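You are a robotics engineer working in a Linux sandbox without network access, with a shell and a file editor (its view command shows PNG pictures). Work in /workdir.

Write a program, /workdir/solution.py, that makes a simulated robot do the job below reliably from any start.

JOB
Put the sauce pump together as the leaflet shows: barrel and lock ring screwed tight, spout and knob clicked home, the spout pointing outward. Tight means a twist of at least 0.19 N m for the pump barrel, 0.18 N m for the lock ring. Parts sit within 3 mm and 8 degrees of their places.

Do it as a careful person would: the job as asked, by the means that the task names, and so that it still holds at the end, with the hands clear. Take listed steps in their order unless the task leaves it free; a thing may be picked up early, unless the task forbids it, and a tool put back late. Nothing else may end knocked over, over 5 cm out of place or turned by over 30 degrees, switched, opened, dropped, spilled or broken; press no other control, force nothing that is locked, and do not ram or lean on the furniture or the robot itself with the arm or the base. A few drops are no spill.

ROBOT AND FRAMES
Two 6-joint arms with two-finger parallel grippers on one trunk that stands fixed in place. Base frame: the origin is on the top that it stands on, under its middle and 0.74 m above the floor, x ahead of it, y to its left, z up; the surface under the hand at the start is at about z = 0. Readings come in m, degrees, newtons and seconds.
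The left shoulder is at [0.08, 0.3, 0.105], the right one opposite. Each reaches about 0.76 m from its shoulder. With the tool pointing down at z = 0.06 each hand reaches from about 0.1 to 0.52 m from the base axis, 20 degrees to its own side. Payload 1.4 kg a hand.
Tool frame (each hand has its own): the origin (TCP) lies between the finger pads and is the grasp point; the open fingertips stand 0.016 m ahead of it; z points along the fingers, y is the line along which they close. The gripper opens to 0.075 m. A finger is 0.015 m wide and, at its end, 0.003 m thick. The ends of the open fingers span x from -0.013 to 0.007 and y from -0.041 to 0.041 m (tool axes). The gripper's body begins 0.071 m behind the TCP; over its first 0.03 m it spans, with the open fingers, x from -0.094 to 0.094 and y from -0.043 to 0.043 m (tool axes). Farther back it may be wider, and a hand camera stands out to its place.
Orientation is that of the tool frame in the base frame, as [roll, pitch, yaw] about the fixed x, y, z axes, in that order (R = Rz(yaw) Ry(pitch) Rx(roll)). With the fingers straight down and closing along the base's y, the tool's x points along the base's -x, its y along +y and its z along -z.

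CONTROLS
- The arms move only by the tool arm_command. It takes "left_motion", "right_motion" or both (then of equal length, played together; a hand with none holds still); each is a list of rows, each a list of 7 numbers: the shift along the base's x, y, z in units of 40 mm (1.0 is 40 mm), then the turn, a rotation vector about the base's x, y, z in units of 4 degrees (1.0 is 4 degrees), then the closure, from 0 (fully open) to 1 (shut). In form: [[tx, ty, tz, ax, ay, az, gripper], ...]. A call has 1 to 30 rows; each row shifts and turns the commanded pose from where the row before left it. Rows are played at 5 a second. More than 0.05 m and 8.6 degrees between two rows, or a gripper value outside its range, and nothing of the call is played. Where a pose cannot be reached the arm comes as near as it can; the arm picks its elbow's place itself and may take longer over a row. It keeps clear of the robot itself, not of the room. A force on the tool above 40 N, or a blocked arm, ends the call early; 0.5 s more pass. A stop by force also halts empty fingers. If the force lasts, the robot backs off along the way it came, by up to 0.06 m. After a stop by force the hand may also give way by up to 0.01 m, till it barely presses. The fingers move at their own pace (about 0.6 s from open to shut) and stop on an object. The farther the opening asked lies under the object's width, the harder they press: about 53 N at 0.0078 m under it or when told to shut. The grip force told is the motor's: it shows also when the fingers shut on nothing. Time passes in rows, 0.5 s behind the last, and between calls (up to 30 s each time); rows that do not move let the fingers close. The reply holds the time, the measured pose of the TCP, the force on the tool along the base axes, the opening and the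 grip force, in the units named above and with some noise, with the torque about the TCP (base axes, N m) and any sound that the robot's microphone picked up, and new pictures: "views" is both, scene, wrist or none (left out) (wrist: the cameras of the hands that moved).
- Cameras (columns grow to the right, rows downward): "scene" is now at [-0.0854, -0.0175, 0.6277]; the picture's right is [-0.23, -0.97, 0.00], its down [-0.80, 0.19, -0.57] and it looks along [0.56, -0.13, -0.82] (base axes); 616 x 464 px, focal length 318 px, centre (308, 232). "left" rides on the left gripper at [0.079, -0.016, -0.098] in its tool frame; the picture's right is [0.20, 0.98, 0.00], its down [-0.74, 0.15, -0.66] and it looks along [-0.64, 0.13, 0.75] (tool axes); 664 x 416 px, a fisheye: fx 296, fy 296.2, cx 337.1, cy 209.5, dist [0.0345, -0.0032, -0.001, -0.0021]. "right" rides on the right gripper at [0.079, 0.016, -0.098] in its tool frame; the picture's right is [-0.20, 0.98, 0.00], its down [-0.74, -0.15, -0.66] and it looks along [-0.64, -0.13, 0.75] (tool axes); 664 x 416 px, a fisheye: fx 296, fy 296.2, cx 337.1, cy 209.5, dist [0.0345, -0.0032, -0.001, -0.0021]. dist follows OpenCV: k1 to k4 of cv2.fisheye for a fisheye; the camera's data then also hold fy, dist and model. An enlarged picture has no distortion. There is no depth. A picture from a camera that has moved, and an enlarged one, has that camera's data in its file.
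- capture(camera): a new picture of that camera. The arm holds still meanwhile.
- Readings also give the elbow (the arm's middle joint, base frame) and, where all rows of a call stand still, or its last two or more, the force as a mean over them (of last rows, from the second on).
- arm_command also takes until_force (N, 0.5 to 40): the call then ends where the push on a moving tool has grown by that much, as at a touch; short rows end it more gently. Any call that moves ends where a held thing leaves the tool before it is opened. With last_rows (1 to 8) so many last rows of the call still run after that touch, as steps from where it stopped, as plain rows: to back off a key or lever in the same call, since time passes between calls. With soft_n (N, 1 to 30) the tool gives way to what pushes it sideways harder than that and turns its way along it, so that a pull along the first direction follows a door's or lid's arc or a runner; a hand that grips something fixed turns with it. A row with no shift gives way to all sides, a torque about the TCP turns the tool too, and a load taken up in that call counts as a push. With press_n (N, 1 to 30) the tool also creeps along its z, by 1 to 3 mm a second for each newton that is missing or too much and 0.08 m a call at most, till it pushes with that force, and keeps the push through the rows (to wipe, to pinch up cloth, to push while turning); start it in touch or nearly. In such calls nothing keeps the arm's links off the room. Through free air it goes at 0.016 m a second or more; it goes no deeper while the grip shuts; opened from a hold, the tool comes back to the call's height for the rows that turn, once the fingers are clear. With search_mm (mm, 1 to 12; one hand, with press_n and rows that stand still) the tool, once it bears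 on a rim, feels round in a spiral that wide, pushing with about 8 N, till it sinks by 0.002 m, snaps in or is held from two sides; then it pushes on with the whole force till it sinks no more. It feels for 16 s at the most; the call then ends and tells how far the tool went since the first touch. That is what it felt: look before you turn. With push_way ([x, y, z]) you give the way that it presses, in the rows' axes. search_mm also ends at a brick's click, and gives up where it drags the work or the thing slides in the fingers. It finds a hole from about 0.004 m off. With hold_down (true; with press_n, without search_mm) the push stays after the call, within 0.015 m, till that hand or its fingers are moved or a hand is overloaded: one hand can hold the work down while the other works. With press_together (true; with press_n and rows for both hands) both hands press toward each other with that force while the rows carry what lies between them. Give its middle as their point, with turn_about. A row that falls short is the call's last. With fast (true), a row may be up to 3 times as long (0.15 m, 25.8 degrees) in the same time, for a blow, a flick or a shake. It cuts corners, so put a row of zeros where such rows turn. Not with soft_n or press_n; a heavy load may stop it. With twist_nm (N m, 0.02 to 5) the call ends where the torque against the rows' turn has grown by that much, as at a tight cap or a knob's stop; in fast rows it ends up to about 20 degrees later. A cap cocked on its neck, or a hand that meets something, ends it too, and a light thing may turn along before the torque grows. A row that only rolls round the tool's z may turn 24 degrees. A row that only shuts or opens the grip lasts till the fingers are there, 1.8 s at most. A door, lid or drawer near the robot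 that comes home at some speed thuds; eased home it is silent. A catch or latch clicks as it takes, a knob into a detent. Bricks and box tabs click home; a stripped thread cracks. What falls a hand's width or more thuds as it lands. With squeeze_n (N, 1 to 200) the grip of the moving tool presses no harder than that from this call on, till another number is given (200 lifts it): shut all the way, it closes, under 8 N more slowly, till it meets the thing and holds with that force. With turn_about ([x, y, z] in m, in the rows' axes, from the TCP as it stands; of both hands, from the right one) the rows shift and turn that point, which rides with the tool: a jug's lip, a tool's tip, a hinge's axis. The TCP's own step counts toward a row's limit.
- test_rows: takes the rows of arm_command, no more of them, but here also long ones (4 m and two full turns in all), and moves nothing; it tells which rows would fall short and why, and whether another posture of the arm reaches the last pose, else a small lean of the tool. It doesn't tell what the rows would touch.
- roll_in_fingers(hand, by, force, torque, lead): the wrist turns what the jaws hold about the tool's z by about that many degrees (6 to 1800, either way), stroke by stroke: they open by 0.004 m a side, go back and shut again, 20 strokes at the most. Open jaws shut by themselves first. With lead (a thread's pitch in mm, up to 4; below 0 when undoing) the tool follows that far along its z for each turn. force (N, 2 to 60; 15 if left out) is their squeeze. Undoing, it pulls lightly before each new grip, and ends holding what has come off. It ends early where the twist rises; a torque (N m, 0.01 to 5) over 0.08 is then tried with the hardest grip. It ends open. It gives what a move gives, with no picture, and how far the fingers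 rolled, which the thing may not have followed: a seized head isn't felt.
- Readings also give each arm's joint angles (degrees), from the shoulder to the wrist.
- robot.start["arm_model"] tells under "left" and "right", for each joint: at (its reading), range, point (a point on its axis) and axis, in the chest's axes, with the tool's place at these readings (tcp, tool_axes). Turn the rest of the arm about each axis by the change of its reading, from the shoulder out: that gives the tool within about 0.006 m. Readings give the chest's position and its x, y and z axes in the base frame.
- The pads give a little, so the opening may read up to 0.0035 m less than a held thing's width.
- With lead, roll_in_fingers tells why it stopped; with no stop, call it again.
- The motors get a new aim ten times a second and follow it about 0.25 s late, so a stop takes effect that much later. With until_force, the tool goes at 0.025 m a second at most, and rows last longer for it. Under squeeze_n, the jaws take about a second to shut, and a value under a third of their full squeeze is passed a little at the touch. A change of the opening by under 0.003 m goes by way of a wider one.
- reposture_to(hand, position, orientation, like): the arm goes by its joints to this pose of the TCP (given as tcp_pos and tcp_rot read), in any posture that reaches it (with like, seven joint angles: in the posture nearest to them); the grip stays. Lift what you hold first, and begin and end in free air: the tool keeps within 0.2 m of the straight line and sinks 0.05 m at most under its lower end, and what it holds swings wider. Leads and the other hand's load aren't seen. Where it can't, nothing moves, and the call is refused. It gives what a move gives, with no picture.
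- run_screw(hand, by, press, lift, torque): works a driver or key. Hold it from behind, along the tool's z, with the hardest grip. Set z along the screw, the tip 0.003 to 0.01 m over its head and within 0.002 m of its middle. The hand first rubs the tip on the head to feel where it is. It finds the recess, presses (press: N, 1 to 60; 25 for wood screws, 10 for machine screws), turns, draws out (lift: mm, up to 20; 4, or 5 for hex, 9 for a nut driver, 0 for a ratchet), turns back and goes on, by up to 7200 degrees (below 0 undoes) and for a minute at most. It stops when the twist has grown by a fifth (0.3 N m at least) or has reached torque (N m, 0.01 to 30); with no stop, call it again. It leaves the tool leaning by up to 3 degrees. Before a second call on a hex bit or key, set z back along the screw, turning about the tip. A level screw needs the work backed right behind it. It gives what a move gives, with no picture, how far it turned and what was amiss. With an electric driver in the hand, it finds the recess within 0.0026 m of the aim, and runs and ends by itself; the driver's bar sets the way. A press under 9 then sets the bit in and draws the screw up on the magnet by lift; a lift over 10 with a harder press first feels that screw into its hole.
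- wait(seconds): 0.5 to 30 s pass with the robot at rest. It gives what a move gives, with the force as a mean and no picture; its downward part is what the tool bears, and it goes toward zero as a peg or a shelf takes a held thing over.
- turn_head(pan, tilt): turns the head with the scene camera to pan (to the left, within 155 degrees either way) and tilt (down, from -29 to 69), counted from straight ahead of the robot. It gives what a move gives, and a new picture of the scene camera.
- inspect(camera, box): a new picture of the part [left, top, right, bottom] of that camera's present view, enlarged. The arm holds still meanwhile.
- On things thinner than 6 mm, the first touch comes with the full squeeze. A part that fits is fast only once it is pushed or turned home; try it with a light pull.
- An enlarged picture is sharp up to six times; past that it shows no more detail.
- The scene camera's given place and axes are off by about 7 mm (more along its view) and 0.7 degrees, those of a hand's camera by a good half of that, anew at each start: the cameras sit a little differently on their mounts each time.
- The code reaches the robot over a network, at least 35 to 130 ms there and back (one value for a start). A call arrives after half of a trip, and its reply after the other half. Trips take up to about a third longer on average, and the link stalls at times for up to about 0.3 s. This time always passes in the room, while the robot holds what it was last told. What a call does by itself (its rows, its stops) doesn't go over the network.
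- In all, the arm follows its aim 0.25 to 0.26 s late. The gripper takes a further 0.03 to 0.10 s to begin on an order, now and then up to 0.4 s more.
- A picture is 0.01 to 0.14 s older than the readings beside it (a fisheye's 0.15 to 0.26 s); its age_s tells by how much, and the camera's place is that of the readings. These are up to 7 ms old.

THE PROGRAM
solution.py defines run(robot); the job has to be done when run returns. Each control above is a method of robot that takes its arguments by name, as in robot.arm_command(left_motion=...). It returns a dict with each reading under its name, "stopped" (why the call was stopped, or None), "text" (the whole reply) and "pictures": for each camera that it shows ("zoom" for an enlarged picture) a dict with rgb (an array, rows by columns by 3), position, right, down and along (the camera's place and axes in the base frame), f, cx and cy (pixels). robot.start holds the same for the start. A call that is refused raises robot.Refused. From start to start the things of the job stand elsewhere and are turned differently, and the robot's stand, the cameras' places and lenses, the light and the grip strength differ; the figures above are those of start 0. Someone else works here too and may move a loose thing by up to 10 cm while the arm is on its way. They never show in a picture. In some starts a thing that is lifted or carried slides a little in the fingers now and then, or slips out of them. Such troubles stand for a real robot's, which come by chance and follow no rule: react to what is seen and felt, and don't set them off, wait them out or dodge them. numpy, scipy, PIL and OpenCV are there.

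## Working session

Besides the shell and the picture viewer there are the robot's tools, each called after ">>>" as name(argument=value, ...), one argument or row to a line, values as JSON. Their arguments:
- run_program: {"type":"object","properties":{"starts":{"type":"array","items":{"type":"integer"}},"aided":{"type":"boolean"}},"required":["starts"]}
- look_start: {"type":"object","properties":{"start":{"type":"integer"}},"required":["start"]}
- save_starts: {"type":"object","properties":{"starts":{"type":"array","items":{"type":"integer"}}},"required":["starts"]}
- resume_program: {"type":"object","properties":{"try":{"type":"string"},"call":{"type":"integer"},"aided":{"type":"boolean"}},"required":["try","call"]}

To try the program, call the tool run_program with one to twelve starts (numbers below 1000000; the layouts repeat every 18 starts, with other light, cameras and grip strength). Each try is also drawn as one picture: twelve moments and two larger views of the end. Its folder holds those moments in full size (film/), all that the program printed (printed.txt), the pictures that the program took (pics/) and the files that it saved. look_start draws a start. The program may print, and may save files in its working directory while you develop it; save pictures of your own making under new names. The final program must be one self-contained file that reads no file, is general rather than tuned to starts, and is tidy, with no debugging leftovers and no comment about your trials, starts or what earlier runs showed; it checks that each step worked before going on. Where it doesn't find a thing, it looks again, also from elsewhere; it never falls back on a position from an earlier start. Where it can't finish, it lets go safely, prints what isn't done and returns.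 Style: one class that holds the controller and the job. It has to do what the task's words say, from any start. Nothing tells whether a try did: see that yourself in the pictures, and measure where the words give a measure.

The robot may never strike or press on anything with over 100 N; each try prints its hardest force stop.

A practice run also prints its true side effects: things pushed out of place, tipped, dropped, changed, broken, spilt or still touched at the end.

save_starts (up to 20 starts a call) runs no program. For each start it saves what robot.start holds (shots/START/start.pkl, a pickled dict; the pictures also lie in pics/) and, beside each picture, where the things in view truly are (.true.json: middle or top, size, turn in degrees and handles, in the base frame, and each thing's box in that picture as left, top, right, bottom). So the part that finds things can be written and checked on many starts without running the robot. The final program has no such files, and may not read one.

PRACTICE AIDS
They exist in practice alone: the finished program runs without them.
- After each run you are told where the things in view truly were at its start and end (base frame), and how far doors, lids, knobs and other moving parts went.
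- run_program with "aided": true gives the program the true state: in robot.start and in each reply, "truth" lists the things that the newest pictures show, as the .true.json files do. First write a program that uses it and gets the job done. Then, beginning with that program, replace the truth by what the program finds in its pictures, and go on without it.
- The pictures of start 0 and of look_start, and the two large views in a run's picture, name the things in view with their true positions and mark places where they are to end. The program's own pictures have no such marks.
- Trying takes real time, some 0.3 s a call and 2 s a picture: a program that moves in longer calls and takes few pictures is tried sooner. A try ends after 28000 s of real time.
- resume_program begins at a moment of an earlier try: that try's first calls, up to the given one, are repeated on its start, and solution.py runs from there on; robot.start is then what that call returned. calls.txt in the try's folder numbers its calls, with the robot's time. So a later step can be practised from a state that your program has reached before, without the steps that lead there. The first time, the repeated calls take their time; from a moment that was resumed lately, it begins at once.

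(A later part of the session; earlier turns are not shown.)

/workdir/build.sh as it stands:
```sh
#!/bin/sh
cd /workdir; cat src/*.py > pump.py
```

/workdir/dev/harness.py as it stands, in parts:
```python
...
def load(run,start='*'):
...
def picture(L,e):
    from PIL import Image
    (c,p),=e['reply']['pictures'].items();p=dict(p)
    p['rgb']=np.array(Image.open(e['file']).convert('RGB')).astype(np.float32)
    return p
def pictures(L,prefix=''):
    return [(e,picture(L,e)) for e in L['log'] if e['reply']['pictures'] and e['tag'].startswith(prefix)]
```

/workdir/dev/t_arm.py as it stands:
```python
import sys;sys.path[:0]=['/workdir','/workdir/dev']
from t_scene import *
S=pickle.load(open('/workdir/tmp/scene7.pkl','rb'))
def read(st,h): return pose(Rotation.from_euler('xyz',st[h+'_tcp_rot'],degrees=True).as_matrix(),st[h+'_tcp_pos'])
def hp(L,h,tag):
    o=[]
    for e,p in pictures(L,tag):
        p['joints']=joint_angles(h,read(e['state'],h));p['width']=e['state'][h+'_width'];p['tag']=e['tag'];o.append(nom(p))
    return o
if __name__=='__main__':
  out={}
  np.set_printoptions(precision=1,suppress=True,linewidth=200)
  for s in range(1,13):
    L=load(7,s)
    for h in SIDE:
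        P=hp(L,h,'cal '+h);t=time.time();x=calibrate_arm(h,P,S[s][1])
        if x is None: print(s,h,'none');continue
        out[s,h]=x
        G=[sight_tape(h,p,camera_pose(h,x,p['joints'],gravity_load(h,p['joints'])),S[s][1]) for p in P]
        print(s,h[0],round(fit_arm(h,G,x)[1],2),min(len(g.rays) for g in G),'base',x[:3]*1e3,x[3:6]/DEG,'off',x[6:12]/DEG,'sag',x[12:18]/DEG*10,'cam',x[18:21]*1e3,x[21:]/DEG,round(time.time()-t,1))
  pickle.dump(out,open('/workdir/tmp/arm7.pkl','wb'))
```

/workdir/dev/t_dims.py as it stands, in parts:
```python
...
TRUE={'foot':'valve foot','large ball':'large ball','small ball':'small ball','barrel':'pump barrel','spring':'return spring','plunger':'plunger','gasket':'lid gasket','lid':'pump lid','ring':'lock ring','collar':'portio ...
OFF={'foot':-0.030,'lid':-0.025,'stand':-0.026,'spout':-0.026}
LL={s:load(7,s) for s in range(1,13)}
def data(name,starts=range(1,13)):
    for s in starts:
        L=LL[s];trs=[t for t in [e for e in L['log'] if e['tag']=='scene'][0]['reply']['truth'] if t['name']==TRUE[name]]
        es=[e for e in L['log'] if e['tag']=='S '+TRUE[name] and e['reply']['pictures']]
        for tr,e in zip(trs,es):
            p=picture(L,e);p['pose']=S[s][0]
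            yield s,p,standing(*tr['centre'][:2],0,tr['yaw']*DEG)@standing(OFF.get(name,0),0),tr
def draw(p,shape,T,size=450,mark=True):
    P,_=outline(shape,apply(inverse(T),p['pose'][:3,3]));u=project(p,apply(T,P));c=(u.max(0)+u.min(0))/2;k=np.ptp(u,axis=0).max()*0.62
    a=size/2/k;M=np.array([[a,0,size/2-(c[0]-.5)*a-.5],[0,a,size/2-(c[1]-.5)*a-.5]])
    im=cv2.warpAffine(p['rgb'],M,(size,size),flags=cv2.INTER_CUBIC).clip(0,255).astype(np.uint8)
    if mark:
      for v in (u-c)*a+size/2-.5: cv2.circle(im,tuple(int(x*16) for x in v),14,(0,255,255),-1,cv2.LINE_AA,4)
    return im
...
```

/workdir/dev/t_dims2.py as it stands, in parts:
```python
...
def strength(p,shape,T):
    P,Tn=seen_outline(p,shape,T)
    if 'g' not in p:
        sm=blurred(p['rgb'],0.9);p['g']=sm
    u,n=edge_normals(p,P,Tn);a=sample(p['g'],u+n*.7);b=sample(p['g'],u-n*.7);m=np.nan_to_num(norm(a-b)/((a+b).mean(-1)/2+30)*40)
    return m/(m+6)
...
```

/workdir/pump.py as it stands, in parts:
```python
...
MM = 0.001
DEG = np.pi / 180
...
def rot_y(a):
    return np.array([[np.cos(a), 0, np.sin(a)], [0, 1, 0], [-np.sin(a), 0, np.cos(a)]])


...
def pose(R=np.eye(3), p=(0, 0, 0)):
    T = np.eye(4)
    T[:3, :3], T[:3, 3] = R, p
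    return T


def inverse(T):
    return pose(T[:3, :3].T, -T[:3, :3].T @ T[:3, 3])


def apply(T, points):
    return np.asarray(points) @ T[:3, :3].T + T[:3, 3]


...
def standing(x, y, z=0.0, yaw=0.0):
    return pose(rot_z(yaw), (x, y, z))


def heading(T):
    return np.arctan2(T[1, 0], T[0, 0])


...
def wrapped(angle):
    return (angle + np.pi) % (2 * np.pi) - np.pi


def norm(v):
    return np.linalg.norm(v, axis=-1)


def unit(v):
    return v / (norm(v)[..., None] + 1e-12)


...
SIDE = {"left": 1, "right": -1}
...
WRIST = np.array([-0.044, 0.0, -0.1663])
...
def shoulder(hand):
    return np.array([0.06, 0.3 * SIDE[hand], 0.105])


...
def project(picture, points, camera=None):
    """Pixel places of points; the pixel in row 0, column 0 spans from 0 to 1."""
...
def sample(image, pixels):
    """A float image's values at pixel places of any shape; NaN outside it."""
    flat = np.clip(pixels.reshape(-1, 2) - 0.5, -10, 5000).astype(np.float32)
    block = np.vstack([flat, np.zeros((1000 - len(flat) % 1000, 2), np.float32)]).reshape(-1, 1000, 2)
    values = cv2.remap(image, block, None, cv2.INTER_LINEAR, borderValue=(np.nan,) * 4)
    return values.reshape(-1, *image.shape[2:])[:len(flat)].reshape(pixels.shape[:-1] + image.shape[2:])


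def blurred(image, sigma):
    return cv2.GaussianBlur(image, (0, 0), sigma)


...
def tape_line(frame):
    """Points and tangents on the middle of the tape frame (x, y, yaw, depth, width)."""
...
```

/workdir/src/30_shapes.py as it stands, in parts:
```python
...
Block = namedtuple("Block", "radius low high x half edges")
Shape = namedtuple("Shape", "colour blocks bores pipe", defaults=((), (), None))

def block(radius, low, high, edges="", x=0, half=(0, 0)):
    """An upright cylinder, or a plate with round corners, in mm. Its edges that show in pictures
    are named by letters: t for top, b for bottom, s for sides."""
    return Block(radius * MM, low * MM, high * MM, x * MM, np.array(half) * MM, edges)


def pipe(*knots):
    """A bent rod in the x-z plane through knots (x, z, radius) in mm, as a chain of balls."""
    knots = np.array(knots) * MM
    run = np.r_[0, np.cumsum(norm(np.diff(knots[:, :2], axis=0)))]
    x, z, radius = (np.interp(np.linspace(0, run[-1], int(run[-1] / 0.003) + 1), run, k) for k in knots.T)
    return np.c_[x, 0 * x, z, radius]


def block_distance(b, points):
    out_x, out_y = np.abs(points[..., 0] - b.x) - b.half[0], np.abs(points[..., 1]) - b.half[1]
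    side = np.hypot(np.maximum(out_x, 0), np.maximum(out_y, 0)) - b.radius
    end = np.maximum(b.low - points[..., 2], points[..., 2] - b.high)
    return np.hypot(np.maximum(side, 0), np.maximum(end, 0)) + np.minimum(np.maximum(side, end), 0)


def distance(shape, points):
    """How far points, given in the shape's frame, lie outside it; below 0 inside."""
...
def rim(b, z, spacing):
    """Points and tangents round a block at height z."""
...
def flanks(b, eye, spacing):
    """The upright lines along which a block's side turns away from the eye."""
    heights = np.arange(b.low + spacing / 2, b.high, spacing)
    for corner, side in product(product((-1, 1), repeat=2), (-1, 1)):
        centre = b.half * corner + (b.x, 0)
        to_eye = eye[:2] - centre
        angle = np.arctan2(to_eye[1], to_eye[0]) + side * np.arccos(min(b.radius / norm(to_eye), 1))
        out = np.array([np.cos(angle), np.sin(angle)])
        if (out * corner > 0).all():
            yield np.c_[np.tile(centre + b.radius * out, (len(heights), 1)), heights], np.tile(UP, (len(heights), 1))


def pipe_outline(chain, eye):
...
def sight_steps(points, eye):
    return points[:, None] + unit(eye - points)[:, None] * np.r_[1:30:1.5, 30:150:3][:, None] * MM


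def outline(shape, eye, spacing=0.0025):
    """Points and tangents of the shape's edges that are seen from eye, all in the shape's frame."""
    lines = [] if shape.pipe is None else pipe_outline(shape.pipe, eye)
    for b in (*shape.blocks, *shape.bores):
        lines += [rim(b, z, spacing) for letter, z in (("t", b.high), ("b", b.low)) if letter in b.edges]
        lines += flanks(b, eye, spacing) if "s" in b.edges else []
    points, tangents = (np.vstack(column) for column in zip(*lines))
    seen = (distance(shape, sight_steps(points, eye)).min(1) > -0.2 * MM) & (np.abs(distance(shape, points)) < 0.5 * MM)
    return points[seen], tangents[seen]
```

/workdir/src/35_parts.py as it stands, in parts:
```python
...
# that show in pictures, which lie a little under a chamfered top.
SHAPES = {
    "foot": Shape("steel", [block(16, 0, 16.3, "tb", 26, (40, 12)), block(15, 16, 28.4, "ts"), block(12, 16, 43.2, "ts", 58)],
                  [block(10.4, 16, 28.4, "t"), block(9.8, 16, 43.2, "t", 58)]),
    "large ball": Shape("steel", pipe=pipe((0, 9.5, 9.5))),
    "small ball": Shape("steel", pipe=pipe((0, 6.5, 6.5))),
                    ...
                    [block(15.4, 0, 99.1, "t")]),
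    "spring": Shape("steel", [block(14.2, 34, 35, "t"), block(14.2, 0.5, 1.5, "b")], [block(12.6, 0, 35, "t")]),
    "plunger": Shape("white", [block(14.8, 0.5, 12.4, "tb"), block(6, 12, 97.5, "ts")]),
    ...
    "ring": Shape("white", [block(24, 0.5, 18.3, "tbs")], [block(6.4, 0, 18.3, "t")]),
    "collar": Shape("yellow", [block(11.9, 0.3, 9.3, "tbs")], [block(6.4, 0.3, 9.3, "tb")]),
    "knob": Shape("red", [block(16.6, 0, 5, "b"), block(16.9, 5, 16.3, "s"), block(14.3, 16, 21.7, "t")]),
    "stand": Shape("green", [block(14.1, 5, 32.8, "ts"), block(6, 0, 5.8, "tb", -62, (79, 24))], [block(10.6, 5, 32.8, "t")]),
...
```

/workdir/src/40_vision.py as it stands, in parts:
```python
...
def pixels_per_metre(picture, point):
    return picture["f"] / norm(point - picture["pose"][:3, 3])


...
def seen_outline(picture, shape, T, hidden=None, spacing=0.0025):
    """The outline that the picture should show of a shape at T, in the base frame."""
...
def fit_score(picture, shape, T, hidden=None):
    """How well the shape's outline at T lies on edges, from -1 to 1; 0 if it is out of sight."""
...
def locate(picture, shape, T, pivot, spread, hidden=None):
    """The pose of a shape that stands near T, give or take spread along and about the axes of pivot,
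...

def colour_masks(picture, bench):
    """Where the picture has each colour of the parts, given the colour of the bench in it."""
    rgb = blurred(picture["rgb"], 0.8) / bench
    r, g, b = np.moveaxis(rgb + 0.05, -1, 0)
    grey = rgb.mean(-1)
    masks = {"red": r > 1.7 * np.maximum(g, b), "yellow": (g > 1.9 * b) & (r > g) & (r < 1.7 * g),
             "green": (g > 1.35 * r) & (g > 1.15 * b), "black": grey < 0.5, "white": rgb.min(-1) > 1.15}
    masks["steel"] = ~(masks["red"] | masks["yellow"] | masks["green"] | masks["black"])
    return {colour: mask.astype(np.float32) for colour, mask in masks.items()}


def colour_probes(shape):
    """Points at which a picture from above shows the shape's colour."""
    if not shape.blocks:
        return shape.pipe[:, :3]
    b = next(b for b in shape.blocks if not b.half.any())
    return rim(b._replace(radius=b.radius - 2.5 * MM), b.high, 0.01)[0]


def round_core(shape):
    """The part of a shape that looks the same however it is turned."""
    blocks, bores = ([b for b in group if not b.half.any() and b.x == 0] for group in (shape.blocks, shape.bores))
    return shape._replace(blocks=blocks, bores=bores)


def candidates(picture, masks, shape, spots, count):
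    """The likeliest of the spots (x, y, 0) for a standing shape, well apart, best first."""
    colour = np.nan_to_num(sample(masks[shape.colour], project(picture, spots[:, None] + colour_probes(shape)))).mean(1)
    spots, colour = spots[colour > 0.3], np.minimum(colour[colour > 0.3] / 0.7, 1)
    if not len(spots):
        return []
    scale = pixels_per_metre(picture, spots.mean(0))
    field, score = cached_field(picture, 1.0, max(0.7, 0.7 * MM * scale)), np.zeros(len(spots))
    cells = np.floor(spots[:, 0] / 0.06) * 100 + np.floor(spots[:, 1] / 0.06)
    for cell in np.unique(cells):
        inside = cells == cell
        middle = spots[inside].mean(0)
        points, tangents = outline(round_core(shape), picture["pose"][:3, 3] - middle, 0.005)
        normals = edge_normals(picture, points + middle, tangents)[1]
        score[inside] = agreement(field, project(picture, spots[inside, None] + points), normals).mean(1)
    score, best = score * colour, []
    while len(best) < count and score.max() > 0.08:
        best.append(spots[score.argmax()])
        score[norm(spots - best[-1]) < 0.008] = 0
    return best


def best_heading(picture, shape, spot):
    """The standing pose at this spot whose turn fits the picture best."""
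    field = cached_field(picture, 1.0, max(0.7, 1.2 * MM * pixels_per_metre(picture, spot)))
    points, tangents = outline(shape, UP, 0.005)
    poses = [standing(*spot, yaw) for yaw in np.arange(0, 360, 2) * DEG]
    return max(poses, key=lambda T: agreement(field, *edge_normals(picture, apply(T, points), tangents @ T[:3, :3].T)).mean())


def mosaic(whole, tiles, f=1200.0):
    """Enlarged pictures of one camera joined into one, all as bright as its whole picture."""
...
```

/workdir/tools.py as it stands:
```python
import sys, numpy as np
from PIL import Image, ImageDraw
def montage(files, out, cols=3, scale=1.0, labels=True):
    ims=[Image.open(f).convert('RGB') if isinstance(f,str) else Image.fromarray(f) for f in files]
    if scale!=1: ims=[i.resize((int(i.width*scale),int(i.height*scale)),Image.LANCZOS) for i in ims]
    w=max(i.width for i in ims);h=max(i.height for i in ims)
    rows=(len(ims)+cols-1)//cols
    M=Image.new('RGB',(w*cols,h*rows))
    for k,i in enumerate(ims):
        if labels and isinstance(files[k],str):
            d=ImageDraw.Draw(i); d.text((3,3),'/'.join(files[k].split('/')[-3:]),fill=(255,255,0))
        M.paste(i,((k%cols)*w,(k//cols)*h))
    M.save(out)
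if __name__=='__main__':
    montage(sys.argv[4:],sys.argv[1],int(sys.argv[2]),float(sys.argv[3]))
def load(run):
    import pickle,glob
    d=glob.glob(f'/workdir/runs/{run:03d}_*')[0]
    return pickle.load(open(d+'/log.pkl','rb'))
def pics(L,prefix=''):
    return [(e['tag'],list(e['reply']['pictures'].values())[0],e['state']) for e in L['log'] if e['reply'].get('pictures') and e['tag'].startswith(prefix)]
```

View /workdir/tmp/a.png

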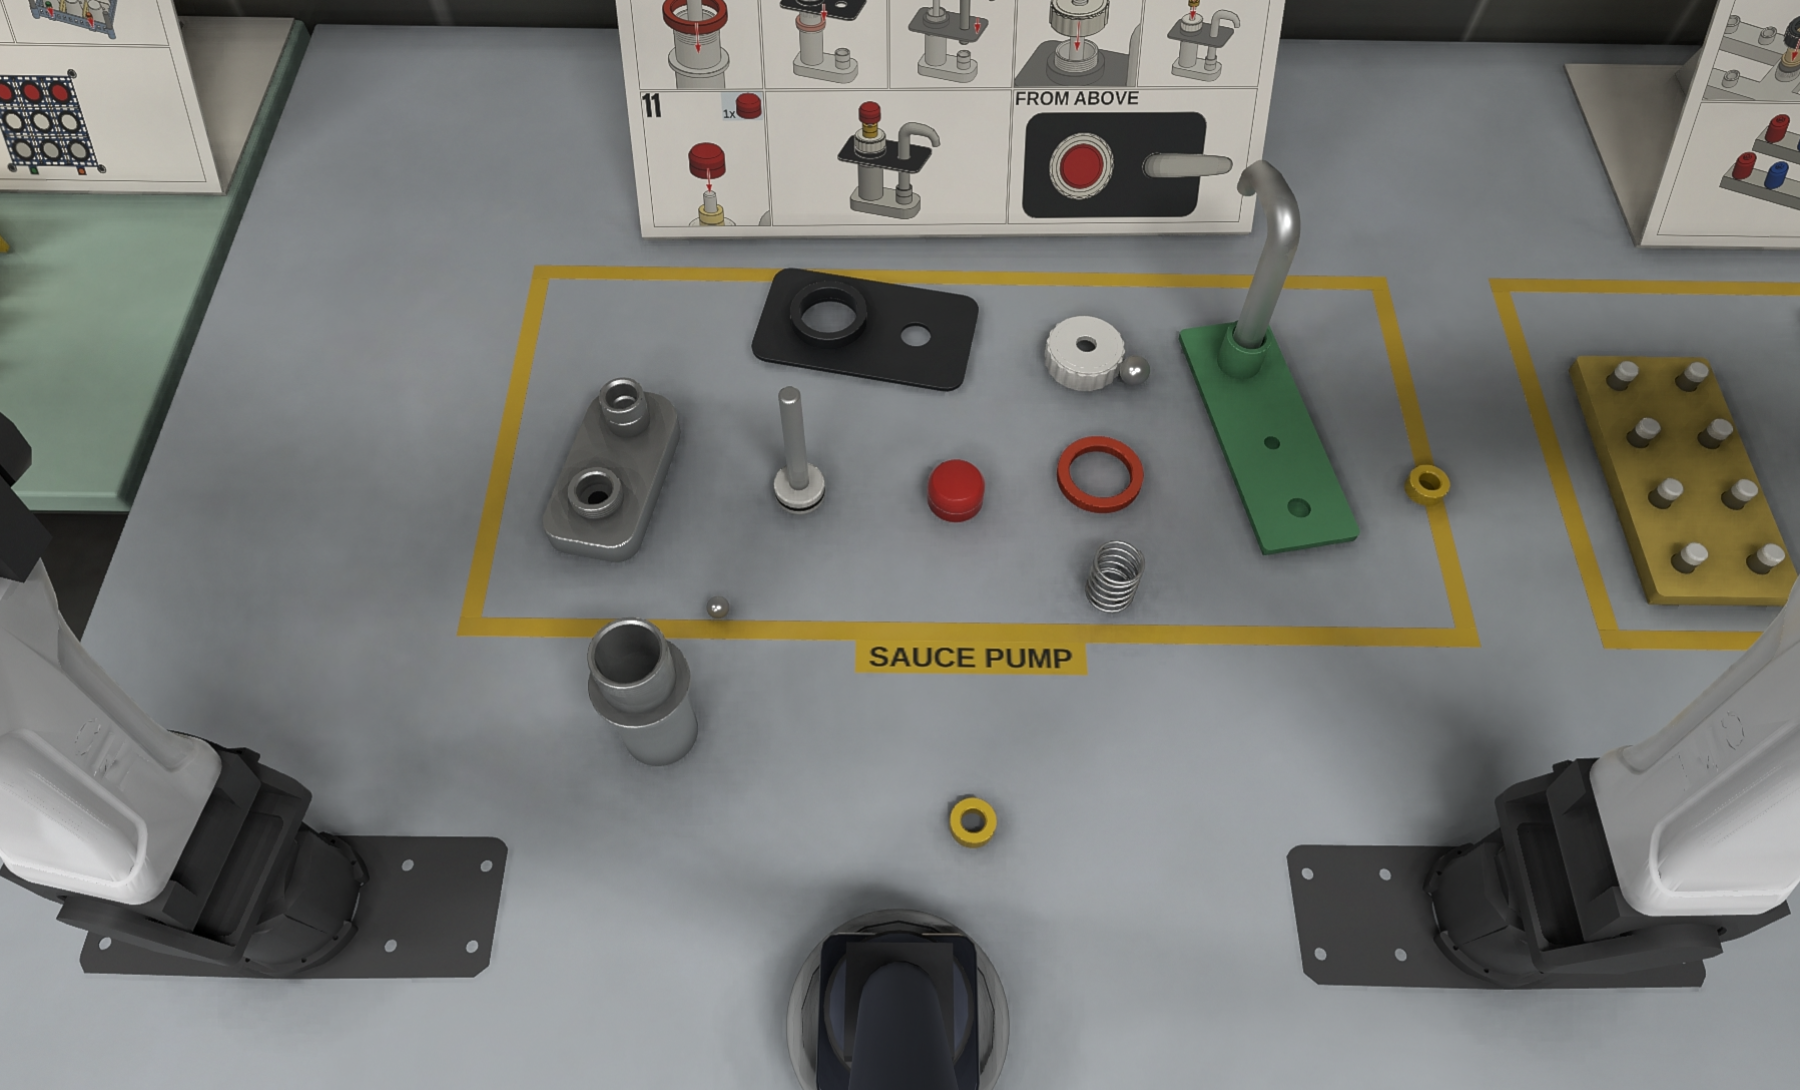

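```bash
cd /workdir && python3 - <<'E'
s=open('src/30_shapes.py').read()
s=s.replace('Shape = namedtuple("Shape", "colour blocks bores pipe", defaults=((), (), None))','Shape = namedtuple("Shape", "colour blocks bores pipe wire", defaults=((), (), None, None))')
s=s.replace('''def block_distance(''','''def coil(radius, wire, height, pitch):
    """A spring with closed ends, in mm, as a chain of balls."""
    turns = np.arange(-0.9, (height - 2 * wire) / pitch + 0.9, 1 / 32)
    return MM * np.c_[radius * np.cos(2 * np.pi * turns), radius * np.sin(2 * np.pi * turns),
                      np.clip(wire + pitch * turns, wire, height - wire), np.full(len(turns), wire)]


def block_distance(''')
s=s.replace('''    lines = [] if shape.pipe is None else pipe_outline(shape.pipe, eye)
''','''    if shape.wire is not None:
        return tuple(np.vstack(column) for column in zip(*pipe_outline(shape.wire, eye)))
    lines = [] if shape.pipe is None else pipe_outline(shape.pipe, eye)
''')
s=s.replace("min(b.radius / norm(to_eye), 1)","b.radius / max(norm(to_eye), b.radius)")
open('src/30_shapes.py','w').write(s)
s=open('src/35_parts.py').read()
s=s.replace('Shape("steel", [block(14.2, 34, 35, "t"), block(14.2, 0.5, 1.5, "b")], [block(12.6, 0, 35, "t")]),','Shape("wire", [block(14.2, 0, 35.5, "tbs")], wire=coil(13.4, 0.8, 36, 7.4)),')
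s=s.replace('ball": Shape("steel"','ball": Shape("glint"')
open('src/35_parts.py','w').write(s)
s=open('src/40_vision.py').read()
s=s.replace("return shape._replace(blocks=blocks, bores=bores)","return shape._replace(blocks=blocks, bores=bores, wire=None)")
open('src/40_vision.py','w').write(s)
E
./build.sh; rm -f tmp/a.png; python3 - <<'E'
import sys;sys.path[:0]=['/workdir','/workdir/dev']
from t_dims2 import *
D=list(data('spring'))
f=lambda r=13.4,w=.8,h=36,p=7.4:Shape('wire',wire=coil(r,w,h,p))
par=dict(r=13.4,w=.8,h=36,p=7.4)
for st in(1,.5,.25):
    sh=f(**par);Ts=[]
    for s,p,T,tr in D:
        U=best_heading(p,sh,T[:3,3]);U,sc=locate(p,sh,U,U,np.array([.5e-3,.5e-3,0,0,0,.3]));Ts.append(U)
    print([round(wrapped(heading(U)-heading(d[2]))/DEG) for U,d in zip(Ts,D)],np.mean([(U-d[2])[:2,3] for U,d in zip(Ts,D)],0)*1e3)
    for k in par:
        c=par[k]+np.linspace(-1,1,7)*st*dict(r=.6,w=.3,h=1.5,p=.5)[k]
        sc=[np.mean(np.concatenate([strength(d[1],f(**{**par,k:v}),T) for d,T in zip(D,Ts)])) for v in c];par[k]=round(float(c[np.argmax(sc)]),2)
    print(par,max(sc))
ims=[draw(D[k][1],f(**par),Ts[k]) for k in range(4)]
for name in('large ball','small ball'):
    for s,p,T,tr in list(data(name))[:8]: ims.append(draw(p,Shape('x',pipe=pipe((0,tr['size'][0]*500,14))),T,mark=False))
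montage(ims[:4]+[np.hstack([np.vstack([cv2.resize(i,(225,225)) for i in ims[4+4*k+2*j:6+4*k+2*j]]) for j in(0,1)]) for k in range(3)],'tmp/a.png',4,1)
E
```

```text
[-62, 159, 144, -66, -106, -120, -87, 98, 148, 0, -80, -71] [ 0.165 -0.032]
{'r': 13.2, 'w': 0.7, 'h': 35.0, 'p': 7.4} 0.53521836
[-51, 155, 177, -75, -104, -117, -93, 114, 57, 16, -93, -56] [0.156 0.076]
{'r': 13.2, 'w': 0.7, 'h': 35.0, 'p': 7.4} 0.53590643
[-51, 155, 177, -75, -104, -117, -93, 114, 57, 16, -93, -56] [0.156 0.076]
{'r': 13.25, 'w': 0.7, 'h': 35.0, 'p': 7.44} 0.5361338
```

View /workdir/tmp/a.png

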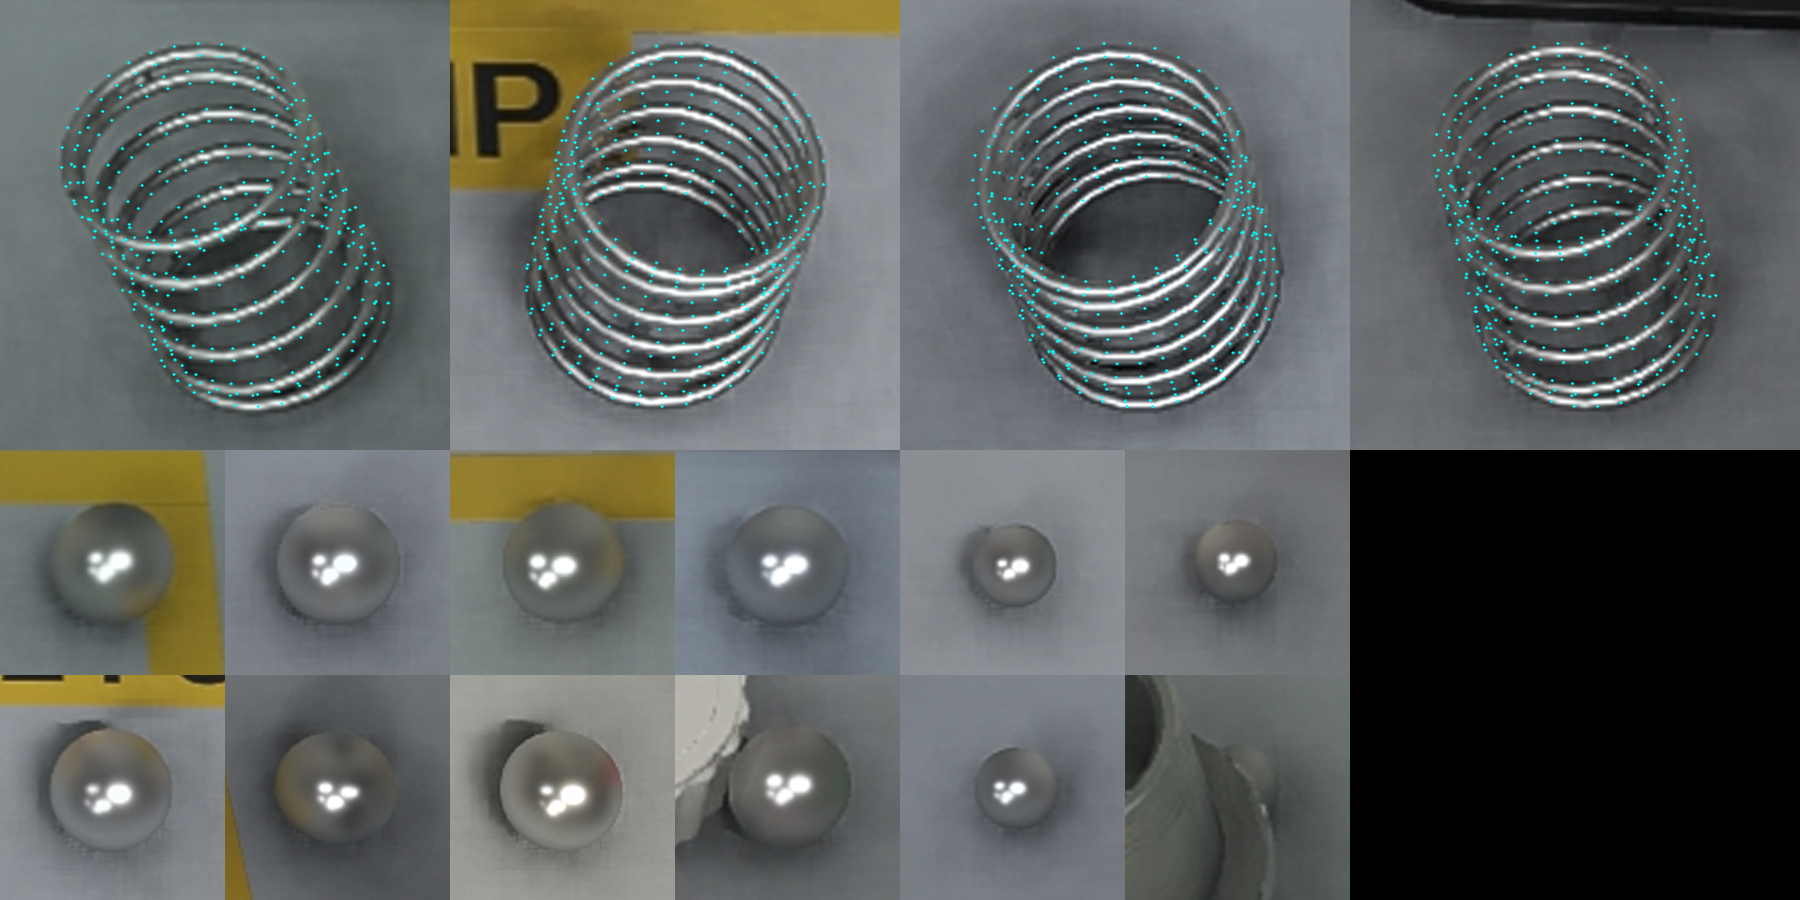

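```bash
cd /workdir && python3 - <<'E'
s=open('src/35_parts.py').read()
s=s.replace('coil(13.4, 0.8, 36, 7.4)','coil(13.25, 0.7, 35, 7.4)').replace('block(14.2, 0, 35.5, "tbs")','block(14, 0, 35, "tbs")')
s=s.replace('''    "collar": Shape("yellow", [block(11.9, 0.3, 9.3, "tbs")], [block(6.4, 0.3, 9.3, "tb")]),
''','''    "collar": COLLAR,
    "second collar": COLLAR,
''').replace("SHAPES = {",'''COLLAR = Shape("yellow", [block(11.9, 0.3, 9.3, "tbs")], [block(6.4, 0.3, 9.3, "tb")])
SHAPES = {''')
s+='''POST = Shape("black", [block(54, 0, 25), block(36, 25, 110), block(26, 110, 560)])
ARM_BASE = Shape("black", [block(5, 0, 6, half=(32, 96)), block(50, 0, 140)])
FIXTURES = [(POST, np.eye(4))] + [(ARM_BASE, standing(*shoulder(hand)[:2])) for hand in SIDE]
'''
open('src/35_parts.py','w').write(s)
s=open('src/30_shapes.py').read()
s+='''

def surface(shape, spacing=0.006):
    """Points all over the shape."""
    points = []
    for b in shape.blocks:
        points += [rim(b, z, spacing)[0] for z in np.linspace(b.low, b.high, int((b.high - b.low) / spacing) + 2)]
        for inset in np.arange(spacing, b.radius + b.half[1], spacing):
            inner = b._replace(radius=max(b.radius - inset, 0), half=b.half - max(inset - b.radius, 0))
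            points.append(rim(inner, b.high, 1.5 * spacing)[0])
    if shape.pipe is not None:
        ways = unit(np.array([way for way in product((-1, 0, 1), repeat=3) if any(way)], float))
        points.append((shape.pipe[::2, None, :3] + shape.pipe[::2, None, 3:] * ways).reshape(-1, 3))
    points = np.vstack(points)
    points = points[distance(shape, points) < 0.5 * MM]
    return points[np.unique(np.round(points / (0.6 * spacing)), axis=0, return_index=True)[1]]


def extent(shape):
    """The radius round the origin within which the shape lies."""
    reaches = [np.hypot(abs(b.x) + norm(b.half) + b.radius, b.high) for b in shape.blocks]
    return max(reaches + ([] if shape.pipe is None else list(norm(shape.pipe[:, :3]) + shape.pipe[:, 3])))


def distance_to(solids, points):
    """How far points lie from the nearest of the solids, each a (shape, pose); at least 0.02 if far."""
    d = np.full(points.shape[:-1], 0.02)
    for shape, T in solids:
        near = norm(points - T[:3, 3]) < extent(shape) + 0.02
        if near.any():
            d[near] = np.minimum(d[near], distance(shape, apply(inverse(T), points[near])))
    return d


def rod_distance(points, a, b, radius):
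    along = np.clip((points - a) @ (b - a) / ((b - a) @ (b - a)), 0, 1)
    return norm(points - a - along[..., None] * (b - a)) - radius


def outside(*gaps):
    """The distance from a box-like solid, given the gaps to it along its three axes."""
    return np.sqrt(sum(np.maximum(gap, 0) ** 2 for gap in gaps)) + np.minimum(np.maximum.reduce(gaps), 0)


FINGER_TIP = 0.014


def finger_distance(points, opening):
    """How far points in the tool frame lie from the fingers, which are flat blades that widen upward."""
    x, y, z = points[..., 0] / MM, (np.abs(points[..., 1]) - opening / 2) / MM, points[..., 2] / MM
    rear, thick = np.interp(z, (-58, -45, -17, 14), (-92, -62, -33, -4.5)), np.interp(z, (-58, -27, -13, 14), (37, 14, 7.6, 3))
    return MM * outside(np.maximum(x - 6.5, 0.7 * (rear - x)), np.maximum(-y, 0.95 * (y - thick)),
                        np.maximum(z - FINGER_TIP / MM, -70 - z))


def body_distance(hand, points):
    """How far points in the tool frame lie from the gripper's rail, motor and camera."""
    rail = outside(*np.moveaxis(np.abs(points - (-0.043, 0, -0.08)) - (0.051, 0.05, 0.02), -1, 0))
    motor = rod_distance(points, np.array([-0.044, 0, -0.1]), WRIST, 0.036)
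    camera = np.array([0.084, -0.016 * SIDE[hand], -0.104])
    return np.minimum.reduce([rail, motor, norm(points - camera) - 0.026,
                              rod_distance(points, camera, np.array([0.0, 0.0, -0.125]), 0.016)])
'''
open('src/30_shapes.py','w').write(s)
s=open('src/40_vision.py').read()
a=s.index("def colour_masks");b=s.index("def colour_probes")
s=s[:a]+'''def colour_masks(picture, spots):
    """Where the picture has each look of the parts, judged against the bench, which most spots show."""
    if "masks" not in picture:
        bench = np.nanmedian(sample(picture["rgb"], project(picture, spots[::7])), 0)
        rgb = (picture["rgb"] / bench).astype(np.float32)
        r, g, b = np.moveaxis(blurred(rgb, 0.8) + 0.05, -1, 0)
        grey, mm = rgb.mean(-1), MM * pixels_per_metre(picture, spots.mean(0))
        masks = {"red": r > 1.7 * np.maximum(g, b), "yellow": (g > 1.9 * b) & (r > g) & (r < 1.7 * g),
                 "green": (g > 1.35 * r) & (g > 1.15 * b), "black": grey < 0.5}
        steel = ~np.any(list(masks.values()), 0)
        glint = cv2.dilate(grey - blurred(grey, 4 * mm), np.ones((int(5 * mm) + 1,) * 2)) > 0.25
        masks.update(steel=steel, white=steel & (grey > 0.9 * blurred(grey, 25 * mm)) & (grey > 0.85),
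                     glint=glint & (blurred(steel.astype(np.float32), 3 * mm) > 0.7),
                     wire=blurred(np.abs(grey - blurred(grey, 1.5 * mm)), 3 * mm) > 0.035)
        picture["masks"] = {colour: mask.astype(np.float32) for colour, mask in masks.items()}
    return picture["masks"]


'''+s[b:]
s=s.replace("def candidates(picture, masks, shape, spots, count):","def candidates(picture, shape, spots, solids, count):")
s=s.replace('''    colour = np.nan_to_num(sample(masks[shape.colour], project(picture, spots[:, None] + colour_probes(shape)))).mean(1)
    spots, colour = spots[colour > 0.3], np.minimum(colour[colour > 0.3] / 0.7, 1)
''','''    probes = colour_probes(shape)
    mask = colour_masks(picture, spots)[shape.colour]
    colour = np.nan_to_num(sample(mask, project(picture, spots[:, None] + probes))).mean(1)
    spots, colour = spots[colour > 0.3], np.minimum(colour[colour > 0.3] / 0.7, 1)
''')
s=s.replace('''    while len(best) < count and score.max() > 0.08:
        best.append(spots[score.argmax()])
        score[norm(spots - best[-1]) < 0.008] = 0
''','''    while len(best) < count and score.max() > 0.1:
        spot = spots[score.argmax()]
        score[norm(spots - spot) < 0.008] = 0
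        open_to_view = distance_to(solids, sight_steps(spot + probes, picture["pose"][:3, 3])).min(1) > 0
        if open_to_view.mean() > 0.5 and distance_to(solids, spot + probes.mean(0)[None])[0] > 4 * MM:
            best.append(spot)
''')
s+='''

def standing_spread(shape, shift, turn):
    """The doubt in the pose of a shape that stands flat on the bench."""
    round_shape = shape.wire is None and all(b.x == 0 for b in shape.blocks) and (shape.pipe is None or len(shape.pipe) == 1)
    return np.array([shift, shift, 1e-6, 1e-6, 1e-6, 1e-6 if round_shape else turn])


def find_standing(picture, shape, spots, solids):
    """The best pose for a shape that stands at one of the spots among solids, and its fit_score."""
    found, spread = [(None, 0.0)], standing_spread(shape, 2 * MM, 3 * DEG)
    for spot in candidates(picture, shape, spots, solids, 5):
        T = best_heading(picture, shape, spot) if spread[5] > 1e-5 else standing(*spot)
        found.append(locate(picture, shape, T, T, spread, lambda points: distance_to(solids, points)))
    return max(found, key=lambda f: f[1])


def leaflet_walls(picture, frame):
    """Points on the leaflets that stand behind the tape frame and lean back."""
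    inside = tape_line(frame * (1, 1, 1, 0.7, 0.7))[0]
    bench = np.median(sample(picture["rgb"], project(picture, inside)), 0)
    paper = ((picture["rgb"] / bench).min(-1) > 1.12).astype(np.uint8)
    filled = np.zeros_like(paper)
    for contour in cv2.findContours(paper, cv2.RETR_EXTERNAL, cv2.CHAIN_APPROX_SIMPLE)[0]:
        cv2.drawContours(filled, [contour], 0, 1, -1)
    filled = cv2.morphologyEx(filled, cv2.MORPH_OPEN, np.ones((int(0.08 * picture["f"]),) * 2))
    xs, ys = frame[0] + frame[3] / 2 + np.arange(0, 0.12, 0.002), np.arange(-0.9, 0.9, 0.015)
    covered = sample(filled.astype(np.float32), project(picture, np.array([[(x, y, 0) for x in xs] for y in ys]))) > 0.5
    edge = np.where(covered.any(1), xs[covered.argmax(1)], np.inf)
    edge = np.minimum.reduce([edge, np.roll(edge, 1), np.roll(edge, -1)])
    return np.array([(x + 0.2 * z, y, z) for x, y in zip(edge, ys) if x < 1 for z in np.arange(0, 0.28, 0.015)]).reshape(-1, 3)
'''
open('src/40_vision.py','w').write(s)
E
./build.sh; cat > dev/t_find.py <<'E'
import sys;sys.path[:0]=['/workdir','/workdir/dev']
from t_dims import *
OFF.update(foot=-.026,stand=-.0285);TRUE['second collar']='portion collar'
def scene(s):
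    L=LL[s];whole=pictures(L,'scene')[0][1];whole['pose']=S[s][0];tiles=[p for e,p in pictures(L,'tile')]
    return whole,mosaic(whole,tiles)
def truths(s,name):
    return [standing(*t['centre'][:2],0,t['yaw']*DEG)@standing(OFF.get(name,0),0) for t in [e for e in LL[s]['log'] if e['tag']=='scene'][0]['reply']['truth'] if t['name']==TRUE[name]]
ORDER=['lid','stand','spout','barrel','foot','plunger','gasket','knob','ring','collar','second collar','spring','large ball','small ball']
if __name__=='__main__':
  for s in map(int,sys.argv[1:]):
    t0=time.time();w,p=scene(s);fr=S[s][1];solids=list(FIXTURES);out=[];W={}
    walls=leaflet_walls(w,fr)
    spots=np.array(list(product(np.arange(-.04,fr[0]+.19,.002),np.arange(fr[1]-.375,.58,.002),[0])))
    for name in ORDER:
        sh=SHAPES[name];tr=truths(s,name)
        if name=='spout':
            T=W['stand']@pose(rot_y(2*DEG),(0,0,.004));T,sc=locate(p,sh,T,T,np.array([.7e-3,.7e-3,3e-4,.01,.01,.1]),lambda q:distance_to(solids,q))
        else: T,sc=find_standing(p,sh,spots,solids)
        if T is None: out.append(name[:7]+':none');continue
        e=min([norm((T-U)[:2,3]) for U in tr]+[9]);solids.append((sh,T));W[name]=T
        out.append(f"{name[:7]}:{sc:.2f}"+('' if e<.0012 else f'({e*1e3:.1f})' if e<.01 or 0 else f" ??{T[:2,3].round(3)}" if not tr or 'ball' in name and 0 else ' WRONG'))
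    print(s,' '.join(out),round(time.time()-t0),flush=True)
    im=p['rgb'].clip(0,255).astype(np.uint8)
    for u in np.vstack([project(p,walls)]+[project(p,seen_outline(p,SHAPES[n],T)[0]) for n,T in W.items()]): cv2.circle(im,(int(u[0]),int(u[1])),2,(0,255,255),-1)
    cv2.imwrite(f'/workdir/tmp/m{s}.png',im[...,::-1])
    pickle.dump((W,walls,fr),open(f'/workdir/tmp/world{s}.pkl','wb'))
E
python3 dev/t_find.py 1 2 3 4 5 6 & python3 dev/t_find.py 7 8 9 10 11 12; wait; python3 -c "
import pickle;A=pickle.load(open('/workdir/tmp/truth18.pkl','rb'));print([t for s in (9,15) for t in A[s] if 'leaf' in t['name']])"
```

```text
1 lid:0.89 stand:0.71(5.8) spout:0.72(2.4) barrel:0.62 foot:0.77 plunger:0.79 gasket:0.94 knob:0.85 ring:0.66 collar:0.90 second :0.87 spring:0.64 WRONG large b:0.58 small b:0.72 ??[ 0.203 -0.133] 19
7 lid:0.91 stand:0.64(3.9) spout:0.67(1.4) barrel:0.75 foot:0.71 plunger:0.79 gasket:0.94 knob:0.90 ring:0.70 collar:0.86 second :0.82 spring:0.68 WRONG large b:0.66 small b:0.55(3.0) 22
2 lid:0.91 stand:0.68(5.0) spout:0.77(1.5) barrel:0.68 foot:0.76 plunger:0.74 gasket:0.96 knob:0.80 ring:0.71 collar:0.87 second :0.86 spring:0.65 WRONG large b:0.72 small b:0.75 20
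8 lid:0.90 stand:0.70(4.9) spout:0.74(1.6) barrel:0.71 foot:0.68 plunger:0.75 gasket:0.96 knob:0.85 ring:0.72 collar:0.94 second :0.82 spring:0.69 WRONG large b:0.58 small b:0.77 ??[0.227 0.103] 20
3 lid:0.89 stand:0.67 spout:0.71 barrel:0.71 foot:0.72 plunger:0.77 gasket:0.94 knob:0.85 ring:0.64 collar:0.87 second :0.84 spring:0.64 WRONG large b:0.62 WRONG small b:0.71 19
9 lid:0.88 stand:0.68(4.3) spout:0.57(2.6) barrel:0.72 foot:0.72 plunger:0.73 gasket:0.94 knob:0.81 ring:0.67 collar:0.90 second :0.86 spring:0.69 WRONG large b:0.78 small b:0.71 ??[ 0.121 -0.029] 20
4 lid:0.89 stand:0.69(2.3) spout:0.66(1.5) barrel:0.68 foot:0.70 plunger:0.79 gasket:0.97 knob:0.86 ring:0.72 collar:0.88 second :0.86 spring:0.66 WRONG large b:0.61 WRONG small b:0.65 19
10 lid:0.88 stand:0.68(5.4) spout:0.75(1.6) barrel:0.71 foot:0.81 plunger:0.70 gasket:0.97 knob:0.84 ring:0.65 collar:0.86 second :0.80 spring:0.67 WRONG large b:0.69 WRONG small b:0.67 19
5 lid:0.88 stand:0.69 spout:0.63 barrel:0.67 foot:0.71 plunger:0.75 gasket:0.97 knob:0.84 ring:0.76 collar:0.92 second :0.82 spring:0.68 WRONG large b:0.75 small b:0.40 WRONG 19
11 lid:0.89 stand:0.65(4.7) spout:0.74(1.4) barrel:0.67(1.6) foot:0.76 plunger:0.78 gasket:0.95 knob:0.80 ring:0.69 collar:0.88 second :0.35 WRONG spring:0.63 WRONG large b:0.80 small b:0.70 ??[ 0.129 -0.091] 19
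6 lid:0.90 stand:0.69 spout:0.65 barrel:0.72 foot:0.76 plunger:0.73 gasket:0.97 knob:0.84 ring:0.71 collar:0.86 second :0.85 spring:0.72 WRONG large b:0.79 small b:0.59(3.7) 21
12 lid:0.92 stand:0.68 spout:0.65(1.3) barrel:0.73 foot:0.72 plunger:0.70 gasket:0.95 knob:0.90 ring:0.73 collar:0.87 second :0.79 spring:0.73 WRONG large b:0.77 small b:0.79 ??[ 0.206 -0.024] 20
[{'name': 'sauce pump leaflet', 'centre': [0.562, -0.106, 0.133], 'size': [0.42, 0.193, 0.265], 'yaw': -91.0, 'tilt': 0, 'foot_top_z': [0.0, 0.265], 'box': [331, 88, 679, 517]}, {'name': 'sauce pump leaflet', 'centre': [0.62, -0.153, 0.133], 'size': [0.42, 0.193, 0.265], 'yaw': -91.0, 'tilt': 0, 'foot_top_z': [0.0, 0.265], 'box': [254, 165, 683, 509]}]
```

```bash
cd /workdir && rm -f tmp/a.png && python3 - <<'E'
import cv2
from tools import montage
montage([cv2.imread(f'tmp/m{s}.png')[...,::-1][0:1150,200:2100] for s in (3,4,10,11)],'tmp/a.png',2,0.48)
E
```

```text
(no output)
```

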